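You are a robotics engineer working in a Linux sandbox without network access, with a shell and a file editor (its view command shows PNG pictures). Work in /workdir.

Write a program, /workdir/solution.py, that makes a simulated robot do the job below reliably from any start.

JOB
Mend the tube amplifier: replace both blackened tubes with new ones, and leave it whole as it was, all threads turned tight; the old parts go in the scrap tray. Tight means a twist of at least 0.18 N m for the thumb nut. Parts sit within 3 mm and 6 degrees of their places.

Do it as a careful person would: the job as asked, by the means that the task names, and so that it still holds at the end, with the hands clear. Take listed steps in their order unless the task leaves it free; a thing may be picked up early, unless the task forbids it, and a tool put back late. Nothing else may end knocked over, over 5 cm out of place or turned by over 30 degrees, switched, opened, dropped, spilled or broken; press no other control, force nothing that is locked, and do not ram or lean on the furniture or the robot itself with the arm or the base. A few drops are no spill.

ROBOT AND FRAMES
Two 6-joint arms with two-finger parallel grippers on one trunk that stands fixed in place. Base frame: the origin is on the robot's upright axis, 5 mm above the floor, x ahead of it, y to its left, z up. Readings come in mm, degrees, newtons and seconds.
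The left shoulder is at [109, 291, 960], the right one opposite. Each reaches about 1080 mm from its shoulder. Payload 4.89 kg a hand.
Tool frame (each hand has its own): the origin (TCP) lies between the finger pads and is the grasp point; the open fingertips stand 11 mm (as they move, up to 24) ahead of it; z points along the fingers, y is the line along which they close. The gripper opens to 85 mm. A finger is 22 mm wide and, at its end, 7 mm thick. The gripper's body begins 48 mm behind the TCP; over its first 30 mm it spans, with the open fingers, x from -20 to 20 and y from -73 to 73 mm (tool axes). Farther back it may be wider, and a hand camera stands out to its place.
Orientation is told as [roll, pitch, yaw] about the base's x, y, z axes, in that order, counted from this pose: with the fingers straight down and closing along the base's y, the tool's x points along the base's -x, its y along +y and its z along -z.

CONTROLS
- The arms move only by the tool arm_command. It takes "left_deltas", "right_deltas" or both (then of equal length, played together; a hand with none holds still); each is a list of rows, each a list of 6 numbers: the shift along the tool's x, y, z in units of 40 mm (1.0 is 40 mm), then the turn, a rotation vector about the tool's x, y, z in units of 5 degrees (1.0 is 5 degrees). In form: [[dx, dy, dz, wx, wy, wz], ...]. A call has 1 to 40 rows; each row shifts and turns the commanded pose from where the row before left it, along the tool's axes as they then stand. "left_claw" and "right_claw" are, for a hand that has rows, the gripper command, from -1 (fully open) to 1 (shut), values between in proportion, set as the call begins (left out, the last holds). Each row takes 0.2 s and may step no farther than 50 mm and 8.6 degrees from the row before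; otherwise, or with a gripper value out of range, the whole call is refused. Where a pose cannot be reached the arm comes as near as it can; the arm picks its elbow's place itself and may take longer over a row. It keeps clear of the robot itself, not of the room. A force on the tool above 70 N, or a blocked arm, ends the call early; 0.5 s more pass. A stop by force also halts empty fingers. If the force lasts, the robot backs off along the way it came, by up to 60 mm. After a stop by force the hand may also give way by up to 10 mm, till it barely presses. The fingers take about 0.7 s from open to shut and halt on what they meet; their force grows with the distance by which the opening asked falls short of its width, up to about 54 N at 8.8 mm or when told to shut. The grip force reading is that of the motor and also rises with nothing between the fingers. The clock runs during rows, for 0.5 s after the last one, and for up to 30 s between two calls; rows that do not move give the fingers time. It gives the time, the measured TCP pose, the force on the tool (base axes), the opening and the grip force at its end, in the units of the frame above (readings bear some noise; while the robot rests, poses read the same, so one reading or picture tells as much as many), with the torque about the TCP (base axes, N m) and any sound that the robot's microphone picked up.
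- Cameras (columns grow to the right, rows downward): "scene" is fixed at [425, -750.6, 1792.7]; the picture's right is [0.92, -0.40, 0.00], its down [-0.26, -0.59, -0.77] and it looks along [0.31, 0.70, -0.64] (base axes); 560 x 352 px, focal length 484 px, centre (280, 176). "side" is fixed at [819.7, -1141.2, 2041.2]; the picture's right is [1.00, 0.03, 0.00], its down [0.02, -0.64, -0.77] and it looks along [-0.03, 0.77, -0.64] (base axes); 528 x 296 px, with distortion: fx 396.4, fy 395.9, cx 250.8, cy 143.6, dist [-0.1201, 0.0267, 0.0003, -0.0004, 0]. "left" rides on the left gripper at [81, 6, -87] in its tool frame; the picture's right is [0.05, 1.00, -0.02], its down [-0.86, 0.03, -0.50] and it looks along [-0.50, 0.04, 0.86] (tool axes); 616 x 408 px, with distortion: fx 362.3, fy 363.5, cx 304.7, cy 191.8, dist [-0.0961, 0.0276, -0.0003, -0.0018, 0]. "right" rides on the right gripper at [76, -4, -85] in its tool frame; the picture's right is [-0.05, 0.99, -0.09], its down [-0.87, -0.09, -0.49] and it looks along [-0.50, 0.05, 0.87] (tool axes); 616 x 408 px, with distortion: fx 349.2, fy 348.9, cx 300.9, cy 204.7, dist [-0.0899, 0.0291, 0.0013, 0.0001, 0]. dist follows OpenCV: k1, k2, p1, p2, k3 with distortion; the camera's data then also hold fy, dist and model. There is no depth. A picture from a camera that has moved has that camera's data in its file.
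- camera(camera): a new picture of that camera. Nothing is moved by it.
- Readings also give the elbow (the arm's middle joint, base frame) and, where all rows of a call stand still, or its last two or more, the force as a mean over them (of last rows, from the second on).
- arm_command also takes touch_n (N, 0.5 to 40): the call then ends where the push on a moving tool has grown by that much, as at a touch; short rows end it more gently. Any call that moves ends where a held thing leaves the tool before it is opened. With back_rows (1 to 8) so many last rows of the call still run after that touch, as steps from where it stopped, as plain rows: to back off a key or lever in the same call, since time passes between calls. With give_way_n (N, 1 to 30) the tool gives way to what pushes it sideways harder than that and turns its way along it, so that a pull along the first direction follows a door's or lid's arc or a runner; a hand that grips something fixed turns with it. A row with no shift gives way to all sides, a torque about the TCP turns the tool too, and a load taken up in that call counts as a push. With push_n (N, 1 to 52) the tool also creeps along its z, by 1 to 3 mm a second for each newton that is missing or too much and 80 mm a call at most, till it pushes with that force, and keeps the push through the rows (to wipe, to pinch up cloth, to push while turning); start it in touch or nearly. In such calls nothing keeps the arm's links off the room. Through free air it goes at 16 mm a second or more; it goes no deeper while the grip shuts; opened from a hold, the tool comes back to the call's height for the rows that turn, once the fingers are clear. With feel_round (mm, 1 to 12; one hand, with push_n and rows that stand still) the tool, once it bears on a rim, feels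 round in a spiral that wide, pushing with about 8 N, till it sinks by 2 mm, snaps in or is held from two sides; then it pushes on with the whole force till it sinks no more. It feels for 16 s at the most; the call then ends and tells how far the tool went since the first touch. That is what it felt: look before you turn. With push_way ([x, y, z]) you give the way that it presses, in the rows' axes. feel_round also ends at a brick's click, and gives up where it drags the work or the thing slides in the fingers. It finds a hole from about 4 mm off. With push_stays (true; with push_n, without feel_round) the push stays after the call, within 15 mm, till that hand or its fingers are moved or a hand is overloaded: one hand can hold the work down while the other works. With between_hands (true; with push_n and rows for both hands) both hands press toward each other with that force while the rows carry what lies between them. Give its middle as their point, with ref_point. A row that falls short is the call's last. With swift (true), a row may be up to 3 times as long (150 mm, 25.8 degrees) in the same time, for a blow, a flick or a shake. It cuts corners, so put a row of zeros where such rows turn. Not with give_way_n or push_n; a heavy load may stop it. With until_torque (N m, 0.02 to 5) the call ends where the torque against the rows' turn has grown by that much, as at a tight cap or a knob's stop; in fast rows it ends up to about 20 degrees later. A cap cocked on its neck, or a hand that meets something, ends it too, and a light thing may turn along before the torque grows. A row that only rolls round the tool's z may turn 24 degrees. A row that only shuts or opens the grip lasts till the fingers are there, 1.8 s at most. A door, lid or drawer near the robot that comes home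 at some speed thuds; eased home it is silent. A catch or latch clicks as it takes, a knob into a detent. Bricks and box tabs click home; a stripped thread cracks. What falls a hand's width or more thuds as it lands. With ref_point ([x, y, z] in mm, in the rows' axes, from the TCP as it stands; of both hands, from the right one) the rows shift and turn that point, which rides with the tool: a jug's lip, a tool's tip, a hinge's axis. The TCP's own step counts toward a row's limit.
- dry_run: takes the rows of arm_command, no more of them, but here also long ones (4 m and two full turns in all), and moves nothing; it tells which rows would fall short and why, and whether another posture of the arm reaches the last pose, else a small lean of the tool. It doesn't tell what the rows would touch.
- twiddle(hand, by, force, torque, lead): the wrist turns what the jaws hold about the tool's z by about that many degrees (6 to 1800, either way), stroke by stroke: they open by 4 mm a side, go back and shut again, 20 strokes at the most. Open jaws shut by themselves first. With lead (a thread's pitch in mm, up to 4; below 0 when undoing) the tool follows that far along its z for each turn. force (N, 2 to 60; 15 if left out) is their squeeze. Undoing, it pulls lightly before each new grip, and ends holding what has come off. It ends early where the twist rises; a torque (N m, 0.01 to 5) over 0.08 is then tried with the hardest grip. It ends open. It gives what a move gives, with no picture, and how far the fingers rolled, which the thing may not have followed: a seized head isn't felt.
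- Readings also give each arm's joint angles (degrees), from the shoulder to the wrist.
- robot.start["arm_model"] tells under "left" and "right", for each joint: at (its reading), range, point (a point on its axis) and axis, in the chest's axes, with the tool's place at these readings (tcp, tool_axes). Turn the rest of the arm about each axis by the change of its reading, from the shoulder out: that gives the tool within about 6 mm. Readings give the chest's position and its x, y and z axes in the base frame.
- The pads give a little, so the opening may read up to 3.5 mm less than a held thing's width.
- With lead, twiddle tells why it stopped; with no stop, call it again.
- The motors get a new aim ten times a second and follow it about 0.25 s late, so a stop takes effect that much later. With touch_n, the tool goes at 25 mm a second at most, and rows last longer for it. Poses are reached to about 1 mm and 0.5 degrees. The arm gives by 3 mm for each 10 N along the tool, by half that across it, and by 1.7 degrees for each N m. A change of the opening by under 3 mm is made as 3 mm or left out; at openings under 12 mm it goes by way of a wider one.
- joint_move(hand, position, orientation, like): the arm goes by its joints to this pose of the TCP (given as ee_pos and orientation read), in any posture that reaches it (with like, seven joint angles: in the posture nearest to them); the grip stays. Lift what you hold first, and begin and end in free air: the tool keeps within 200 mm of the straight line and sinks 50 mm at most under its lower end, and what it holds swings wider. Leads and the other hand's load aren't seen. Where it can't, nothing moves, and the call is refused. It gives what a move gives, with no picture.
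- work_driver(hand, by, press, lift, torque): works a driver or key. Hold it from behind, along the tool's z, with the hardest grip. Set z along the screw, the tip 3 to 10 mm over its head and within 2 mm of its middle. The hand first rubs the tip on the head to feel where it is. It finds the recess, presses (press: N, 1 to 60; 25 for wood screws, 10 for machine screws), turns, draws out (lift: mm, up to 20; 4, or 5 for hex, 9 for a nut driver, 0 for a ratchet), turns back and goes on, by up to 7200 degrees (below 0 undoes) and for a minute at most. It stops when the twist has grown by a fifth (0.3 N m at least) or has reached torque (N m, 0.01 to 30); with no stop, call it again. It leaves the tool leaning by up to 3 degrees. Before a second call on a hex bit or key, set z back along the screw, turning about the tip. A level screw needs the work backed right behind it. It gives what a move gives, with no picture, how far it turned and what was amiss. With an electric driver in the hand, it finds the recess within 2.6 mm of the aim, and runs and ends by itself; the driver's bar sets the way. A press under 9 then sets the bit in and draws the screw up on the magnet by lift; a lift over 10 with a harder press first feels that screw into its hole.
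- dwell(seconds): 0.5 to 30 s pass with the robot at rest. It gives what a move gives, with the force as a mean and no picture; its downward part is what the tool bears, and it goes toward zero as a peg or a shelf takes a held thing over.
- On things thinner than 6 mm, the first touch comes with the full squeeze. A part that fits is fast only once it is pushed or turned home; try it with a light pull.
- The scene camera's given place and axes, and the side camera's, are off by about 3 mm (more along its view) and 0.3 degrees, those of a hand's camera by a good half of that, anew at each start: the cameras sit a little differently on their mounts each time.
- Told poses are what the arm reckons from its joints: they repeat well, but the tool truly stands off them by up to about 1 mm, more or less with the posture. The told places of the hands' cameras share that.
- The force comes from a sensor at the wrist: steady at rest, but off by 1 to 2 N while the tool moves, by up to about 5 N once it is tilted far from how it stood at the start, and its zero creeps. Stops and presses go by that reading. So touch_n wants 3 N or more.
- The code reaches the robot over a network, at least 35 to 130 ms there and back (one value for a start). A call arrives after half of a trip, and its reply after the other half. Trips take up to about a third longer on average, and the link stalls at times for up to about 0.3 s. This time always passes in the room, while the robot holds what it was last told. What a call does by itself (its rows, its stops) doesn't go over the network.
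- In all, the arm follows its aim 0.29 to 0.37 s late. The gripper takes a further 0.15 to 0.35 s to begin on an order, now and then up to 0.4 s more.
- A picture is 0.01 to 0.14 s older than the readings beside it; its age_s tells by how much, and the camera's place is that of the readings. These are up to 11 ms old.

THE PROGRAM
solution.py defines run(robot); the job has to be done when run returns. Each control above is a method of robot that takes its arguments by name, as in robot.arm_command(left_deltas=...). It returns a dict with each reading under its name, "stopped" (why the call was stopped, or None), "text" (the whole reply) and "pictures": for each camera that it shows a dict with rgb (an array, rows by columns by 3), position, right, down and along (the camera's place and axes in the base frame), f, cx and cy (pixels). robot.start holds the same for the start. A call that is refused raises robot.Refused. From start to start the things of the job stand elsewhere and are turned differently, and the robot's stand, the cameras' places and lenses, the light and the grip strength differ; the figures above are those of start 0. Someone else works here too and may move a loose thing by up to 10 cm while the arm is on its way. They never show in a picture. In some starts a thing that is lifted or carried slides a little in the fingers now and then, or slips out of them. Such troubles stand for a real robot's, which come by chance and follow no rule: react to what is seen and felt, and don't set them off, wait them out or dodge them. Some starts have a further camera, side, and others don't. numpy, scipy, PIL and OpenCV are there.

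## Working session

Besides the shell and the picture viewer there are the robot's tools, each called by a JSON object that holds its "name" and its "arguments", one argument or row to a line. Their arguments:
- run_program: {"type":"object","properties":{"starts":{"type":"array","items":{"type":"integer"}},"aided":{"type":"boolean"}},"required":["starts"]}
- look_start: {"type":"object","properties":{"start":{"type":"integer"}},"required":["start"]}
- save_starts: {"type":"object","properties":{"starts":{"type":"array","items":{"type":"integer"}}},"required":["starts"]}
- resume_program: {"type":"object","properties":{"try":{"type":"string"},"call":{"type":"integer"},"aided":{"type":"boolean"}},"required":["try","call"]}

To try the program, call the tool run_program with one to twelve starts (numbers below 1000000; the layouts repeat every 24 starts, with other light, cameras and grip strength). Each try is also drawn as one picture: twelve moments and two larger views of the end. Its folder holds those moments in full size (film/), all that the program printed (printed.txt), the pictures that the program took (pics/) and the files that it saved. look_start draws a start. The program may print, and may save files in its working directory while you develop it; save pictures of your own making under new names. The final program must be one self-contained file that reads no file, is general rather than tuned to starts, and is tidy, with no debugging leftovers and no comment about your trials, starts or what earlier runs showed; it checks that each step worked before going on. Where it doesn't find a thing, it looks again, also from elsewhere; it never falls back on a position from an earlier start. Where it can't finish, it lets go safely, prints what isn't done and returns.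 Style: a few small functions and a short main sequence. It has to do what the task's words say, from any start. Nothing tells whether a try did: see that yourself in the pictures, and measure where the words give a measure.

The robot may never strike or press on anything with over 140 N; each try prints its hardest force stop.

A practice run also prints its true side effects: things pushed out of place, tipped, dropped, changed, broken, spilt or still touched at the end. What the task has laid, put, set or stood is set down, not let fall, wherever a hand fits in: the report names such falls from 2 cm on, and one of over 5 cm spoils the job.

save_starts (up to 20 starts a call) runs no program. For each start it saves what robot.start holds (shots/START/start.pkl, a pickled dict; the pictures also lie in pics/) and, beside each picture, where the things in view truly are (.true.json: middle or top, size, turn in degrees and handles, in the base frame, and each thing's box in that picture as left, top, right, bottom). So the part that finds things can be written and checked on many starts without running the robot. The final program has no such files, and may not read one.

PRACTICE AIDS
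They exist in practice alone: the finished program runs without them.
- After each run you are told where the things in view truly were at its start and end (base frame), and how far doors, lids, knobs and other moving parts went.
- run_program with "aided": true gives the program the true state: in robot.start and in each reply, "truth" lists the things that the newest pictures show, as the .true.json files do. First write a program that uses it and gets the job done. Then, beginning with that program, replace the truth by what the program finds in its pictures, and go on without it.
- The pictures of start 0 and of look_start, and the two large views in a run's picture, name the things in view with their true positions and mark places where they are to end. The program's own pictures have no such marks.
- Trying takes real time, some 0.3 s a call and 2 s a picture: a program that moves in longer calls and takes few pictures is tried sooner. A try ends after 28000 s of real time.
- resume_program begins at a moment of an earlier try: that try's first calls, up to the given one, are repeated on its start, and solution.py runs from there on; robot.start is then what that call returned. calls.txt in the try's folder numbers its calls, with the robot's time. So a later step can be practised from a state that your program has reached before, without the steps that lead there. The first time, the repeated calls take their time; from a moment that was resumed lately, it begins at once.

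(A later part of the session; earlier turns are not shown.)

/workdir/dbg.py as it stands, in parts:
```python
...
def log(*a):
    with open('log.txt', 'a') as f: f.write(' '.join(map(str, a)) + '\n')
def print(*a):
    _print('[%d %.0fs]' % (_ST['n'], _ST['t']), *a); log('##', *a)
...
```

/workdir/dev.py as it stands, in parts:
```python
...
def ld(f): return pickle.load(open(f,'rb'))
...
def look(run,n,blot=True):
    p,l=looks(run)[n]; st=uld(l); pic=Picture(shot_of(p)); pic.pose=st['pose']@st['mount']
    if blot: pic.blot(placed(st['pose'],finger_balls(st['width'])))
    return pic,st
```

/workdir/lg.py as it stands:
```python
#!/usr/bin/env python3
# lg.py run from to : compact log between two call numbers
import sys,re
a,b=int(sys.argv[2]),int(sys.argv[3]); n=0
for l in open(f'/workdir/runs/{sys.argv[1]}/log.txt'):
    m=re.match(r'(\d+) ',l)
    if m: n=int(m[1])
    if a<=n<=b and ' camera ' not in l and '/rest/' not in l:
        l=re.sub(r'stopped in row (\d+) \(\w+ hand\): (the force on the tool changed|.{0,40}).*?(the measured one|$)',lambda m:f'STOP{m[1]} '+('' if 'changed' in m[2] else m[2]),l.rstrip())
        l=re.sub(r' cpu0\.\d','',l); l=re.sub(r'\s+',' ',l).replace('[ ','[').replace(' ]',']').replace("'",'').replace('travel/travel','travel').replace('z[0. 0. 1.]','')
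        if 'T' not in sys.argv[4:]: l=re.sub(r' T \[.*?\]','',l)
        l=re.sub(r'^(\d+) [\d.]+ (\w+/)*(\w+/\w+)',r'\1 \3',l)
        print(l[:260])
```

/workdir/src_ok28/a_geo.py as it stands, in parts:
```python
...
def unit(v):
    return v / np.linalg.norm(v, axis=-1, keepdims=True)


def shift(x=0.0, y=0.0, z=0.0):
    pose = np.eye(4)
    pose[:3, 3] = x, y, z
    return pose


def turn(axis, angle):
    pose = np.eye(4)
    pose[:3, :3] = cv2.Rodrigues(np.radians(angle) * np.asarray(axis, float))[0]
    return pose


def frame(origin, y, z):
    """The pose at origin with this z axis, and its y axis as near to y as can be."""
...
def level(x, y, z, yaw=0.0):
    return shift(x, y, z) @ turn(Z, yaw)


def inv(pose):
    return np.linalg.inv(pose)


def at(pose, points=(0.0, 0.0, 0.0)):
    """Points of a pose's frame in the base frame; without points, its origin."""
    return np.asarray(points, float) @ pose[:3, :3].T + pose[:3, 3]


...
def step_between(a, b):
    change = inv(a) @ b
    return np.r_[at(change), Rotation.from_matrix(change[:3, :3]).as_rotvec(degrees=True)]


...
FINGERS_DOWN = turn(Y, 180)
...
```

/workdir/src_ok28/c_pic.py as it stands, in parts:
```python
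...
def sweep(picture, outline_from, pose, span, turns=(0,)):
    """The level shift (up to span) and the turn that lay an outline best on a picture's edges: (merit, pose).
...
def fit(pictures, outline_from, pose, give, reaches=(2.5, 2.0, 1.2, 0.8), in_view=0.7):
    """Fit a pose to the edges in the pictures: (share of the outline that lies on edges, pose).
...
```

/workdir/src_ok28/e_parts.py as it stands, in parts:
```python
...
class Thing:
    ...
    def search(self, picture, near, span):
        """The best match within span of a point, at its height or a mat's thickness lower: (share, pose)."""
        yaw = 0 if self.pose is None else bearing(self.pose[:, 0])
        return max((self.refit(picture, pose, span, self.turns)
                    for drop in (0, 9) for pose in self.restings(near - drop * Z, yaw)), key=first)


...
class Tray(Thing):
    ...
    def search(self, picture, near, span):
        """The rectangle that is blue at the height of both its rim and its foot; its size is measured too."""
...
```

```bash
cd /workdir && ./lg.py 028_start52 318 354 | grep -v -E "settle|rise/move" | sed 's/TEXT.*went//' | cut -c1-150; echo; ./lg.py 028_start52 419 436 | grep -v chassis | cut -c1-140; echo; ./lg.py 028_start54 352 385 | grep -v -E "settle|chassis|view"| sed 's/TEXT.*went//' | cut -c1-140
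```

```text
318 enter/lower r 3 {touch_n: 4} -> [876.7 140.8 886.] [-1.7 -63.1 96.1] F [0.6 1.6 0.1] w 28.9 g 74.2
322 enter/lower r 10 {touch_n: 4} -> [876.6 140.7 880.9] [-1. -63.1 95.2] F [0.9 1.2 1.9] w 28.9 g 74.5 STOP4 
323 enter/press r 10 {push_n: 10, feel_round: 4} -> [877.4 139.5 880.8] [-2.6 -63.4 97.5] F [1. 2.8 6.3] w 28.9 g 75.3
  since the first touch: [0.3, -1.2, 0.0]
328 enter/lower r 5 {touch_n: 4} -> [876.2 144.9 885.4] [-1.1 -63.3 95.1] F [0.9 2. -0.6] w 28.9 g 75.2
332 enter/lower r 10 {touch_n: 4} -> [876.2 144.8 880.8] [-1.1 -63.2 95.6] F [0.9 1.8 0.1] w 28.9 g 74.9 STOP4 
333 enter/press r 10 {push_n: 10, feel_round: 4} -> [874. 137.1 870.6] [-2. -62.2 96.5] F [1.8 0.9 2.6] w 28.9 g 74.4 STOP10 it sank and bears again, 
  since the first touch: [-1.9, -7.4, -10.2] | STOP10 it sank and bears again, or is held from
334 enter/press r 10 {push_n: 52} -> [874. 136.5 869.7] [-3. -62.7 97.5] F [-4.4 -1.5 51.4] w 28.9 g 75.0
341 enter/lower r 9 {touch_n: 4} -> [875.6 136.6 875.8] [-0.3 -62.9 94.8] F [-1.7 -0.8 -0.7] w 28.9 g 74.5 STOP3 
345 enter/lower r 10 {touch_n: 4} -> [877.9 136.8 880.7] [-0.9 -63.3 95.4] F [1.5 1.9 0.7] w 28.9 g 74.5 STOP4 
346 enter/press r 10 {push_n: 10, feel_round: 4} -> [875.4 136.1 870.9] [-0.4 -63.5 95.1] F [1.2 1.6 2.3] w 28.9 g 74.7 STOP10 it sank and bears again
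  since the first touch: [-2.3, -0.6, -10.0] | STOP10 it sank and bears again, or is held from
347 enter/press r 10 {push_n: 52} -> [875.1 135.6 869.8] [-1.8 -63.9 96.6] F [-5.7 -1.4 51.6] w 28.9 g 74.5
## Trying anew, as the tube does not go into its socket

419 view/travel l 6 W85.0 -> [854.7 185.8 997.5] [-0.1 -0.4 -40.8] F [0.5 -1. 0.] w 85.1 g 0.0
421 view/travel l 15 W85.0 -> [869. 171. 997.4] [0.2 -0.4 69.2] F [1.1 -0.8 -0.6] w 85.1 g 0.1
 plan cage -0.6 left slant 0 take [0.1 0.1 -10.4] put [0. -0. -68.] at [869.9 173.3 906.6] y14.2 
423 approach/travel l 15 W67.8 -> [823.1 625.6 919.4] [-0.1 -0.1 14.5] F [0.1 -1. 0.2] w 68.4 g 0.1
 refit cage 0.98 [823.3 626.6 845.1] y104.4 z[-0. -0. 1.]
 plan cage -0.6 left slant 0 take [0.1 0.1 -10.4] put [0. -0. -68.] at [869.9 173.3 906.6] y14.2 
425 grasp/travel l 3 W67.8 -> [822.8 627. 879.9] [0.5 0. 14.5] F [0.3 -0.4 0.4] w 68.4 g 0.0
426 grasp/lower l 12 {touch_n: 4} -> [823. 626.8 860.4] [0.6 0. 14.5] F [2. -0.5 1.3] w 68.4 g 0.0 STOP7 
## Trying anew, as the fingers meet something on their way to the cage
427 recover/grip l 1 W72.4 -> [823.1 627. 860.4] [0.2 0.3 14.5] F [1.5 -0.9 0.6] w 72.6 g 0.1
428 rise/move l 4 -> [822.8 626.8 905.3] [0.2 0.3 14.5] F [1.2 -1.1 -1.3] w 72.6 g 0.2
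430 view/travel l 16 W85.0 -> [855.2 186.1 996.8] [0.1 -0.2 -40.6] F [0.5 -0.7 0.2] w 85.1 g 0.0
432 view/travel l 15 W85.0 -> [870. 170.6 997.] [0. -0.2 69.] F [-0.2 -1.6 0.] w 85.1 g 0.1
 plan cage -0.6 left slant 0 take [0.1 0.1 -10.4] put [0. -0. -68.] at [869.7 173.2 906.5] y14.2 
434 approach/travel l 15 W67.8 -> [823.3 627. 920.] [0.3 -0.2 14.5] F [0.1 -1.1 0.] w 68.4 g 0.0
 refit cage 0.18 [833.8 616.4 845.1] y104.8 z[-0. -0. 1.]
436 view/travel l 5 W85.0 -> [785. 609.8 1039.6] [0. 0. 14.1] F [0.1 -1.4 -0.5] w 85.1 g 0.1

 plan retainer bar -1.1 left slant 0 take [-0.1 -0.2 61.5] put [0. 0. 88.2] at [705.7 427.2 898.8] y10.8 
354 approach/travel l 11 W33.3 -> [531.6 630.5 850.6] [0. 0.6 100.7] F [-0.3 -0.1 -0.3] w 33.2 g 0.1
 refit retainer bar 0.97 [532. 630.7 759.8] y10.7 z[-0. 0. 1.]
 plan retainer bar -1.1 left slant 0 take [-0.1 -0.2 61.5] put [0. 0. 88.2] at [705.7 427.2 898.8] y10.8 
356 grasp/travel l 3 W33.3 -> [532.1 630.7 809.8] [-0.2 0.1 100.7] F [-0.7 0.4 -0.8] w 33.2 g 0.1
357 grasp/lower l 24 {touch_n: 4} -> [531.9 631.3 772.7] [-0.2 0.1 100.7] F [0.1 0. 0.3] w 33.2 g 0.0 STOP14 
361 grip/grip l 1 W14.3 -> [531.4 630.4 775.7] [0. 0.6 100.7] F [-0.5 0. -0.2] w 21.2 g 44.1
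362 rise/move l 5 -> [532.5 629.8 815.6] [0.1 0.6 100.7] F [0.5 0.6 -1.5] w 21.2 g 44.6
 take part in tool [-0.4 -0. 16.8] y-90.0 z[0.01 0. -1.]
363 put/travel l 14 -> [705.2 426.8 960.1] [0. 0.2 100.7] F [0.1 0.4 -0.6] w 21.2 g 44.6
 check_hold True 0.95 part in tool [-0.8 0.1 16.2] y-90.2 z[0.04 0. -1.]
365 put/move l 2 -> [706.7 427.7 960.] [-0.3 2.2 100.7] F [-0.3 -0.3 -0.2] w 21.2 g 45.2
366 enter/lower l 7 {touch_n: 4} -> [705.5 426.6 945.5] [-0.1 2.6 100.7] F [-0.1 -0.2 -0.6] w 21.2 g 44.9
370 enter/lower l 13 {touch_n: 4} -> [706. 427.4 918.3] [-0.1 2.5 100.7] F [-0.5 -0.3 -0.3] w 21.2 g 44.4 STOP9 
## Trying anew, as the retainer bar does not go down on the studs
371 rise/move l 9 {touch_n: 5} -> [705.9 427.3 924.2] [-0.1 2.6 100.7] F [0.2 0.4 -1.6] w 21.2 g 44.5
372 rise/move l 10 {touch_n: 9} -> [706.2 428.3 969.3] [-0.1 2.6 100.7] F [-0.1 0.5 -1.3] w 21.2 g 44.9
373 put/travel l 13 -> [531.3 631. 817.1] [0.2 2.3 100.3] F [0. 0. -0.7] w 21.2 g 44.8
 check_hold True 0.92 part in tool [-0.8 0.1 16.7] y-90.1 z[0.03 0. -1.]
375 put/move l 2 -> [532.2 631.3 816.1] [-0.1 1.8 100.7] F [-0.6 -0.2 -0.7] w 21.2 g 44.7
376 put/lower l 26 {touch_n: 4} -> [532. 631.2 778.] [0. 1.4 100.8] F [0.1 0.2 0.5] w 21.2 g 44.7 STOP13 
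377 release/grip l 1 W28.3 -> [532. 631.3 777.9] [0.2 1.9 100.8] F [-0.8 -0.3 -0.6] w 27.9 g 0.0
378 rise/move l 4 -> [531.6 630.8 818.] [0.2 1.9 100.8] F [0.2 0.3 -0.5] w 27.9 g 0.0
379 release/move l 3 -> [531.8 631.7 852.8] [0.2 1.9 100.8] F [-0.2 -0.5 -0.1] w 27.9 g 0.0
 refit retainer bar 1.00 [531.6 630.7 759.1] y10.7 z[0. -0.01 1.]
 plan retainer bar -1.1 left slant 0 take [0.2 0.3 61.7] put [0. 0. 88.2] at [705.8 427. 898.8] y10.8 
```

```bash
cd /workdir && cat > sn.py <<'E'
import re,sys,glob
for f in sorted(glob.glob(f'/workdir/runs/{sys.argv[1]}*/log.txt')):
    o='';on=False
    for l in open(f):
        if 'STEP' in l: on='new tube' in l; o+=' ||'*on
        if not on: continue
        if 'plan new' in l and 'slant' in l: pl=re.search(r'(\w)\w+ slant (\d+)',l)
        if 'check_hold T' in l or 'check_hold F' in l: o+=f' [{pl[1]}{pl[2]}]'
        if 'enter/press' in l:
            o+=(' f+' if 'sank' in l else ' f-') if 'feel_round' in l else ' '+re.search(r"push_n': (\d+)",l)[1]+('S' if 'snap' in l else '')
        elif 'snap' in l: o+=' S?'
    print(f.split('/')[-2][9:],o)
E
python sn.py 02[78]; ./lg.py 028_start52 300 317 | grep -v -E "settle|rise/move|chassis|view" | sed 's/TEXT.*went//' | cut -c1-150; python - <<'E'
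from dev import *
T=ld('runs/028_start52/truth.pkl')
for n in T:
    if 295<n<400: print(n,[(t['centre'],t['tilt']) for t in T[n] if t['name']=='red-based tube' and t['centre'][2]>860],end='')
E
```

```text
13  || [l135] [l45] f- 38S || [l55] f+ 38S
25  || [l55] f- f- [l55] [l45] 38S || [l120] [l55] 38S
35  || [l65] 38S || [l30] 38S
42  || [r35] 38S || [r120] [l55] f- f+ 52S
43  || [l45] f+ 38S || [l89] [l55] 38S
48  || [l55] f+ 38S || [l30] 38S
49  || [l120] [l45] 38S || [l55] f+ S? 38
50  || [r135] [l45] f- 38S || [r55] f+ 38S
52  || [r45] 38S || [r55] f- f- f+ 52 f+ 52 [r55] [r55] 38S
53  || [l45] f- 38S || [l55] [l55] f+ 38S
54  || [l45] 38S || [l89] [l55] 38S
57  || [l55] [l45] 38S || [l75] f+ 38S
58  || [l65] 38S || [r55] f+ 38 S? [l30] 38S
60  || [l45] f+ 38S || [l65] f+ S? 38
61  || [l55] f+ 38S || [r55] 38S
62  || [l105] [l45] 38S || [l120] [l55] f+ 38S
65  || [r35] f+ 38S || [r55] 38S
 refit new tube 0.83 [928.2 -123.7 760.] y83.6 z[-0.1 -0.99 0.01]
 plan new tube -4.0 right slant 55 take [3.1 -34.3 95.4] put [14.2 -53.7 -72.6] at [877.3 145.7 821.5] y-85.5 
301 grasp/travel r 3 W37.6 -> [922.7 -173. 807.4] [0.1 34.8 -96.] F [0.5 0.6 0.3] w 36.9 g 0.2
302 grasp/lower r 25 {touch_n: 4} -> [922.9 -172.7 760.9] [-0.1 34.3 -96.2] F [1.3 1.9 1.1] w 36.9 g 0.0 STOP21 
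304 grip/grip r 1 W22.6 -> [923. -172.5 763.] [0. 34.3 -96.1] F [0.8 1.6 0.1] w 29.3 g 75.0
 take part in tool [38.8 0. 30.1] y0.0 z[-0.82 -0. -0.57]
306 put/travel r 27 -> [877.2 142. 966.8] [0.1 -55.4 94.6] F [0.4 2. -0.5] w 28.9 g 75.0
 check_hold True 0.67 part in tool [40.2 0. 25.6] y-0.0 z[-0.89 -0.01 -0.45] cpu1.3
308 put/move r 3 -> [877.9 141.5 964.4] [-1.8 -63. 96.1] F [0.4 2.2 -1.3] w 28.9 g 74.1
309 enter/lower r 20 {touch_n: 4} -> [877.3 141.3 885.5] [-1.8 -62.9 96.1] F [1.3 2.7 0.4] w 28.9 g 74.3
313 enter/lower r 10 {touch_n: 4} -> [877.1 141.6 880.7] [-1.2 -63.4 95.7] F [1. 0.9 1.] w 28.9 g 74.7 STOP4 
314 enter/press r 10 {push_n: 10, feel_round: 4} -> [881.3 138.9 880.7] [-1.8 -63.2 97.3] F [-0.5 0.7 7.8] w 28.9 g 74.4
  since the first touch: [3.9, -2.3, 0.0]
297 []300 []307 [([878.0, 145.0, 941.0], 3)]357 []363 []366 []368 []371 []379 [([873.0, 146.0, 940.0], 3)]392 []395 []397 []399 []
```

```bash
cd /workdir && cat > t36.py <<'E'
from dev import *
import re
D=[]
for f in sorted(glob.glob('runs/0[123]*/log.txt')):
    run=f.split('/')[1]
    if run<'019': continue
    on=False
    for l in open(f):
        if 'STEP' in l: on='new tube' in l; n=None
        if not on: continue
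        if 'check_hold/look camera' in l: n=int(l.split()[0]); last=None
        m=re.search(r'-> \[(.*?)\] \[(.*?)\]',l)
        if n and 'enter/' in l and m and (('snap' in l) or ('press' in l and 'feel' not in l)):
            if 'snap' in l and 'feel' not in l:
                p,st=look(run,n); p.pose=st['mount']; r,pi,y=last[1]
                tool=level(*last[0],y)@turn(Y,pi)@turn(X,r)@FINGERS_DOWN; part=st['part']
                true=at(inv(tool)@st['chassis'].pose@part.seat,[0,0,-15+1.2])
                b=inv(st['hold']); b=frame(at(b)*[1,0,1],b[:3,1]*[0,1,0],b[:3,2]*[1,0,1])
                slide=at(sweep(p,part.outline,b,14)[1])[0]-at(b)[0]; C={}
                for play in ((4,1,8,2,12,0),(4,1,8,2,3,0),(4,1,8,2,1.2,0),(1.5,1,8,2,1.2,0)):
                    G=[shift(x,0,15)@turn(Y,a)@shift(z=-15)@b@shift(z=d) for x,a,d in product((0,slide),(0,-8,8),(0,-3.2,3.2))]
                    C[play]=[fit([p],part.outline,g,play,(3,2.5,2,1.5,1.2,.8,.8),in_view=.4) for g in G]
                D.append((run,n,b,C,true,tool))
            n=None
        if m: last=[list(map(float,g.split())) for g in m.groups()]
pickle.dump(D,open('t36.pkl','wb'))
E
cat > t37.py <<'E'
from dev import *
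D=ld('t36.pkl'); print(len(D))
def ev(name,f):
    E=[]
    for run,n,b,C,true,tool in D:
        e=tool[:3,:3]@(at(f(b,C),[0,0,-15])-true); a=unit(np.cross(tool[:3,1],Z)); E.append([e@a,e@tool[:3,1],e[2]])
    E=np.array(E); print(name,'mean',E.mean(0),'sd',E.std(0),'max',np.abs(E).max(0),'>2.5:',(np.hypot(*E[:,:2].T)>2.5).sum())
ev('prior',lambda b,C:b)
for play in D[0][3]:
    for k in (0,.01,.02): ev(f'{play[0]},{play[4]} k{k}',lambda b,C:max(C[play],key=lambda c:c[0]-k*abs(step_between(b,c[1])[4]))[1])
E
timeout 575 python t36.py; python t37.py
```

```text
48
prior mean [2.01 0.04 0.59] sd [2.68 0.5  1.5 ] max [9.79 1.52 4.79] >2.5: 21
4,12 k0 mean [0.37 0.02 0.89] sd [1.56 0.55 1.12] max [5.65 1.71 3.14] >2.5: 6
4,12 k0.01 mean [0.43 0.02 0.91] sd [1.61 0.55 1.11] max [5.65 1.71 3.05] >2.5: 8
4,12 k0.02 mean [0.55 0.04 0.98] sd [1.66 0.54 1.04] max [5.65 1.71 3.12] >2.5: 7
4,3 k0 mean [0.4  0.01 0.98] sd [1.76 0.53 1.13] max [4.7  1.65 3.07] >2.5: 9
4,3 k0.01 mean [0.43 0.02 1.01] sd [1.63 0.53 1.01] max [4.7  1.66 2.98] >2.5: 7
4,3 k0.02 mean [0.57 0.02 1.04] sd [1.56 0.53 0.96] max [4.7  1.66 2.98] >2.5: 7
4,1.2 k0 mean [0.19 0.01 1.12] sd [2.08 0.52 1.07] max [6.97 1.63 4.47] >2.5: 9
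4,1.2 k0.01 mean [0.32 0.03 1.08] sd [1.74 0.52 0.97] max [5.22 1.63 2.94] >2.5: 8
4,1.2 k0.02 mean [0.41 0.03 1.09] sd [1.69 0.52 0.96] max [5.22 1.63 2.94] >2.5: 7
1.5,1.2 k0 mean [0.18 0.05 0.96] sd [2.11 0.52 1.03] max [6.83 1.6  3.36] >2.5: 11
1.5,1.2 k0.01 mean [0.66 0.04 1.08] sd [1.77 0.53 0.94] max [4.79 1.6  2.88] >2.5: 11
1.5,1.2 k0.02 mean [0.77 0.04 1.09] sd [1.69 0.53 0.94] max [4.79 1.6  2.88] >2.5: 11
```

```bash
cd /workdir && grep -n "STEP" runs/028_start58/log.txt | sed -n 10,11p; ./lg.py 028_start58 318 385 | grep -v -E "settle|chassis|view" | sed 's/TEXT.*went//' | cut -c1-150 | sed -n '/check_hold/,$p' | head -48
```

```text
400:==== STEP 9 mount new tube call 305 t 683.6
502:==== STEP 10 mount retainer bar call 381 t 834.4
 check_hold True 0.80 part in tool [35.3 0.1 34.7] y-0.0 z[-0.92 -0. -0.4] cpu1.0
322 put/move r 3 -> [894.1 220.4 967.4] [-0.8 -66.4 67.2] F [-0.8 -0.5 -3.] w 28.8 g 23.2
323 enter/lower r 20 {touch_n: 4} -> [894.1 220.9 888.6] [-0.7 -66.3 67.2] F [-0.5 -0.3 -2.] w 28.8 g 23.2
327 enter/lower r 11 {touch_n: 4} -> [893.1 220.2 885.] [-0.6 -66.5 66.8] F [-0.9 0.2 -2.] w 28.8 g 23.2 STOP4 
328 enter/press r 10 {push_n: 10, feel_round: 4} -> [892.8 218.5 875.8] [-0.1 -66.1 66.6] F [0.2 0.3 0.8] w 28.8 g 23.3 STOP10 it sank and bears again
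  since the first touch: [0.0, -1.5, -9.2] | STOP10 it sank and bears again, or is held from
329 enter/press r 10 {push_n: 38} -> [892.9 219.8 873.8] [-2.8 -68.4 69.2] F [1.5 4.9 36.5] w 28.8 g 23.4
330 rise/move r 4 -> [893.4 220.2 873.8] [-1.6 -67.6 68.1] F [2.5 4.3 20.] w 28.8 g 23.6
331 rise/move r 3 -> [893.3 220.5 874.] [-1.4 -67.3 67.7] F [4.5 5.2 9.3] w 28.8 g 23.6
332 rise/move r 2 -> [893.4 220.6 874.5] [-1. -67. 67.3] F [4.5 5.3 4.1] w 28.8 g 23.7
333 rise/move r 2 -> [893.5 220.5 874.9] [-0.6 -67. 66.9] F [3.9 5.9 1.5] w 28.8 g 23.7
334 rise/move r 2 -> [893.5 220.8 875.] [-0.6 -66.8 66.9] F [3.8 4.7 -0.6] w 28.8 g 24.2
335 rise/move r 9 {touch_n: 5} -> [893.9 220. 877.2] [-0.3 -66.7 66.7] F [-0.1 1.2 -2.5] w 28.8 g 23.8 STOP7 
336 release/grip r 1 W36.1 -> [893.4 219. 876.8] [-0.5 -66. 66.8] F [-0.4 -0.4 -1.3] w 36.1 g 0.2
337 rise/move r 4 -> [893.6 219.1 917.1] [-0.5 -66. 66.8] F [-0.6 -0.9 -2.3] w 36.1 g 0.0
338 release/move r 3 -> [880.4 189.9 930.4] [-0.5 -66. 66.8] F [-0.6 0.4 -1.8] w 36.1 g 0.0
 refit new tube 0.59 [901. 237.2 825.4] y-117.6 z[0. -0. 1.]
 spot new tube 0.50 [890.8 238.7 818.3] y-8.2 z[0.99 -0.15 -0.02] cpu1.5
 spot new tube 0.62 [889.6 209.7 775.5] y0.0 z[0.02 -0. 1.] cpu1.5
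 plan new tube -29.0 left slant 30 take [29. -2.8 -4.9] put [-10.5 -28.3 -111.3] at [900.6 236.5 826.3] y76.3 
 plan new tube -30.2 left slant 30 take [29. -2.8 -4.9] put [-5.5 59.8 -83.6] at [697.6 -73.5 768.5] y46.3 z[-0.69 -0.72 0.]
351 approach/travel l 10 W37.1 -> [866. 214.3 903.9] [0.6 -29.8 -10.4] F [-2.5 1.4 12.] w 37.3 g 1.5 snap
 refit new tube 0.20 [880.7 190. 774.7] y1.9 z[0.03 0.1 0.99]
 spot new tube 0.91 [900.7 236.4 827.4] y-0.0 z[0.02 0. 1.] cpu1.7
 plan new tube -2.4 left slant 30 take [-10.5 -28.3 -111.3] put [-10.5 -28.3 -111.3] at [900.6 236.5 826.3] y76.3 
355 approach/travel l 14 W37.1 -> [906.7 260.5 948.8] [0.2 -30.1 -103.9] F [1.4 1.2 0.8] w 37.3 g 0.0
 refit new tube 0.63 [900.5 236.1 827.7] y-7.7 z[0. -0.03 1.]
 plan new tube -2.4 left slant 30 take [-10.5 -28.3 -111.3] put [-10.5 -28.3 -111.3] at [900.6 236.5 826.3] y76.3 
357 grasp/travel l 3 W37.1 -> [902.2 242.9 913.8] [-0.2 -29.7 -103.7] F [1.3 0.6 1.1] w 37.3 g 0.0
358 grasp/lower l 11 {touch_n: 4} -> [902. 242.8 879.] [0.2 -30.1 -103.9] F [2. 0.4 1.2] w 37.3 g 0.1
362 grip/grip l 1 W22.1 -> [902.7 242.5 878.9] [0. -29.8 -103.4] F [2.2 1.3 1.1] w 28.8 g 23.6
363 rise/move l 9 {touch_n: 5} -> [902.7 242.5 878.9] [0. -29.7 -103.4] F [1.7 1.8 0.9] w 28.8 g 24.0 STOP5 
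364 grip/grip l 1 W14.1 -> [902.7 242.5 878.9] [0. -29.8 -103.4] F [1.9 1.4 1.] w 28.8 g 38.7
365 rise/move l 2 {swift: True} -> [902.4 243.2 949.3] [0. -29.7 -103.4] F [1.2 0. -0.5] w 28.8 g 38.7 pop
 take part in tool [20.7 0. 48.8] y0.0 z[-0.5 -0. -0.87]
366 put/travel l 2 -> [902. 242.5 973.8] [-0.1 -29.9 -103.7] F [2.2 0.3 0.3] w 28.8 g 39.0
 check_hold True 0.76 part in tool [19.5 -0.2 47.1] y-0.0 z[-0.49 0.01 -0.87] cpu1.0
368 put/move l 2 -> [901.6 242.7 971.6] [0.4 -29.4 -104.] F [1.5 0.8 0.8] w 28.8 g 38.7
369 enter/lower l 20 {touch_n: 4} -> [903.2 242.6 894.2] [1.1 -29.5 -104.4] F [1.7 1.1 0.5] w 28.8 g 38.2
371 enter/lower l 11 {touch_n: 4} -> [902.1 242.6 880.] [0.5 -29.5 -103.7] F [1.5 0.5 2.1] w 28.8 g 38.5 STOP8 
372 enter/press l 10 {push_n: 38} -> [902.4 242.9 878.7] [0.6 -29.8 -103.7] F [-4.3 -0.2 37.9] w 28.8 g 39.1 snap
373 rise/move l 4 -> [902.4 242.9 878.7] [0.6 -29.8 -103.7] F [0. 0.1 17.7] w 28.8 g 38.8
374 rise/move l 3 -> [902.4 242.9 878.7] [0.6 -29.8 -103.7] F [4.8 1.3 8.2] w 28.8 g 38.5
375 rise/move l 2 -> [902.4 242.9 878.7] [0.6 -29.8 -103.7] F [4.8 1.5 4.7] w 28.8 g 38.7
376 rise/move l 2 -> [902.3 242.9 878.7] [0.6 -29.8 -103.7] F [5.4 1.5 2.6] w 28.8 g 38.9
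377 rise/move l 9 {touch_n: 5} -> [902.4 242.9 878.7] [0.6 -29.8 -103.7] F [2.3 1.2 0.6] w 28.8 g 38.6 STOP5 
378 release/grip l 1 W36.1 -> [901.4 242.4 879.5] [0.8 -29.6 -104.2] F [2. 0.3 1.3] w 36.3 g 0.0
379 rise/move l 4 -> [902.1 242.5 918.9] [0.8 -29.6 -104.2] F [0.7 0.3 1.] w 36.3 g 0.1
```

```bash
cd /workdir && grep -h "left the tool" runs/0[12]*/log.txt | grep -v "^##" | cut -c1-90; grep -h "is_anchored" runs/02[478]*/log.txt | wc -l; python - <<'E'
import re,glob,collections
C=collections.defaultdict(list)
for f in glob.glob('/workdir/runs/02[478]*/log.txt'):
    for l in open(f):
        m=re.search(r'-> \[(.*?)\]',l)
        if 'STEP' in l: s=l.split()[3:5]
        if m:
            z=float(m[1].split()[2])
            if 'is_anchored' in l and 'stopped' in l: C[tuple(s)].append(round(z-last,1))
            last=z
for k,v in C.items(): print(k,len(v),sorted(v)[-8:],min(v))
E
python - <<'E'
import pickle
s=pickle.load(open('/workdir/shots/0/start.pkl','rb')); print([k for k in s if 'left' not in k and 'right' not in k])
E
grep -h -o -E " (pop|snap|thud|click|crack)[a-z, ]*$" runs/02*/log.txt | sort | uniq -c
```

```text
31 80.0 park/put/travel/travel l 20   -> [825.8 315.2 966.9] [ -0.1   0.  162.4] F [-0.1 -
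102 236.4 park/put/travel/travel l 24   -> [707.5 609.6 816.6] [0.1 0.2 0.9] F [-0.1  0.  
915 2390.9 take/loosen/grip/call l 1 W19.1  -> [465.6 773.  928.9] [   0.    -1.3 -104.6] 
946 2456.7 take/loosen/spin/call l 14   -> [463.8 775.6 930.7] [  0.2  -0.5 -73. ] F [1.  
158 364.7 put/travel/travel/call r 26   -> [ 799.5 -277.1  828. ] [  1.6  29.9 -90.8] F [ 
149 352.6 work/park/put/lower l 27  {'touch_n': 4} -> [ 190.8 1049.1  854.8] [ 0.6  0.3 44
125 294.9 park/put/travel/travel l 22   -> [858.7 252.2 980.7] [  0.2  -0.1 135. ] F [-0.2
148 350.6 park/put/travel/travel l 17   -> [913.5 502.5 818.6] [ -0.3   0.  -13.5] F [0.  
425
('park', 'thumb') 244 [0.0, 0.0, 0.0, 0.0, 0.1, 0.1, 0.1, 0.4] -0.1
('mount', 'new') 46 [0.1, 0.1, 0.1, 0.2, 0.2, 0.2, 0.9, 2.2] -0.2
('mount', 'thumb') 42 [0.0, 0.0, 0.0, 0.0, 0.0, 0.0, 0.0, 0.0] 0.0
('scrap', 'blackened') 2 [0.0, 0.1] 0.0
['stopped', 'text', 'time_s', 'chest position', 'chest axes', 'pictures', 'arm_model']
     58  pop
     52  snap
      1  thud
```

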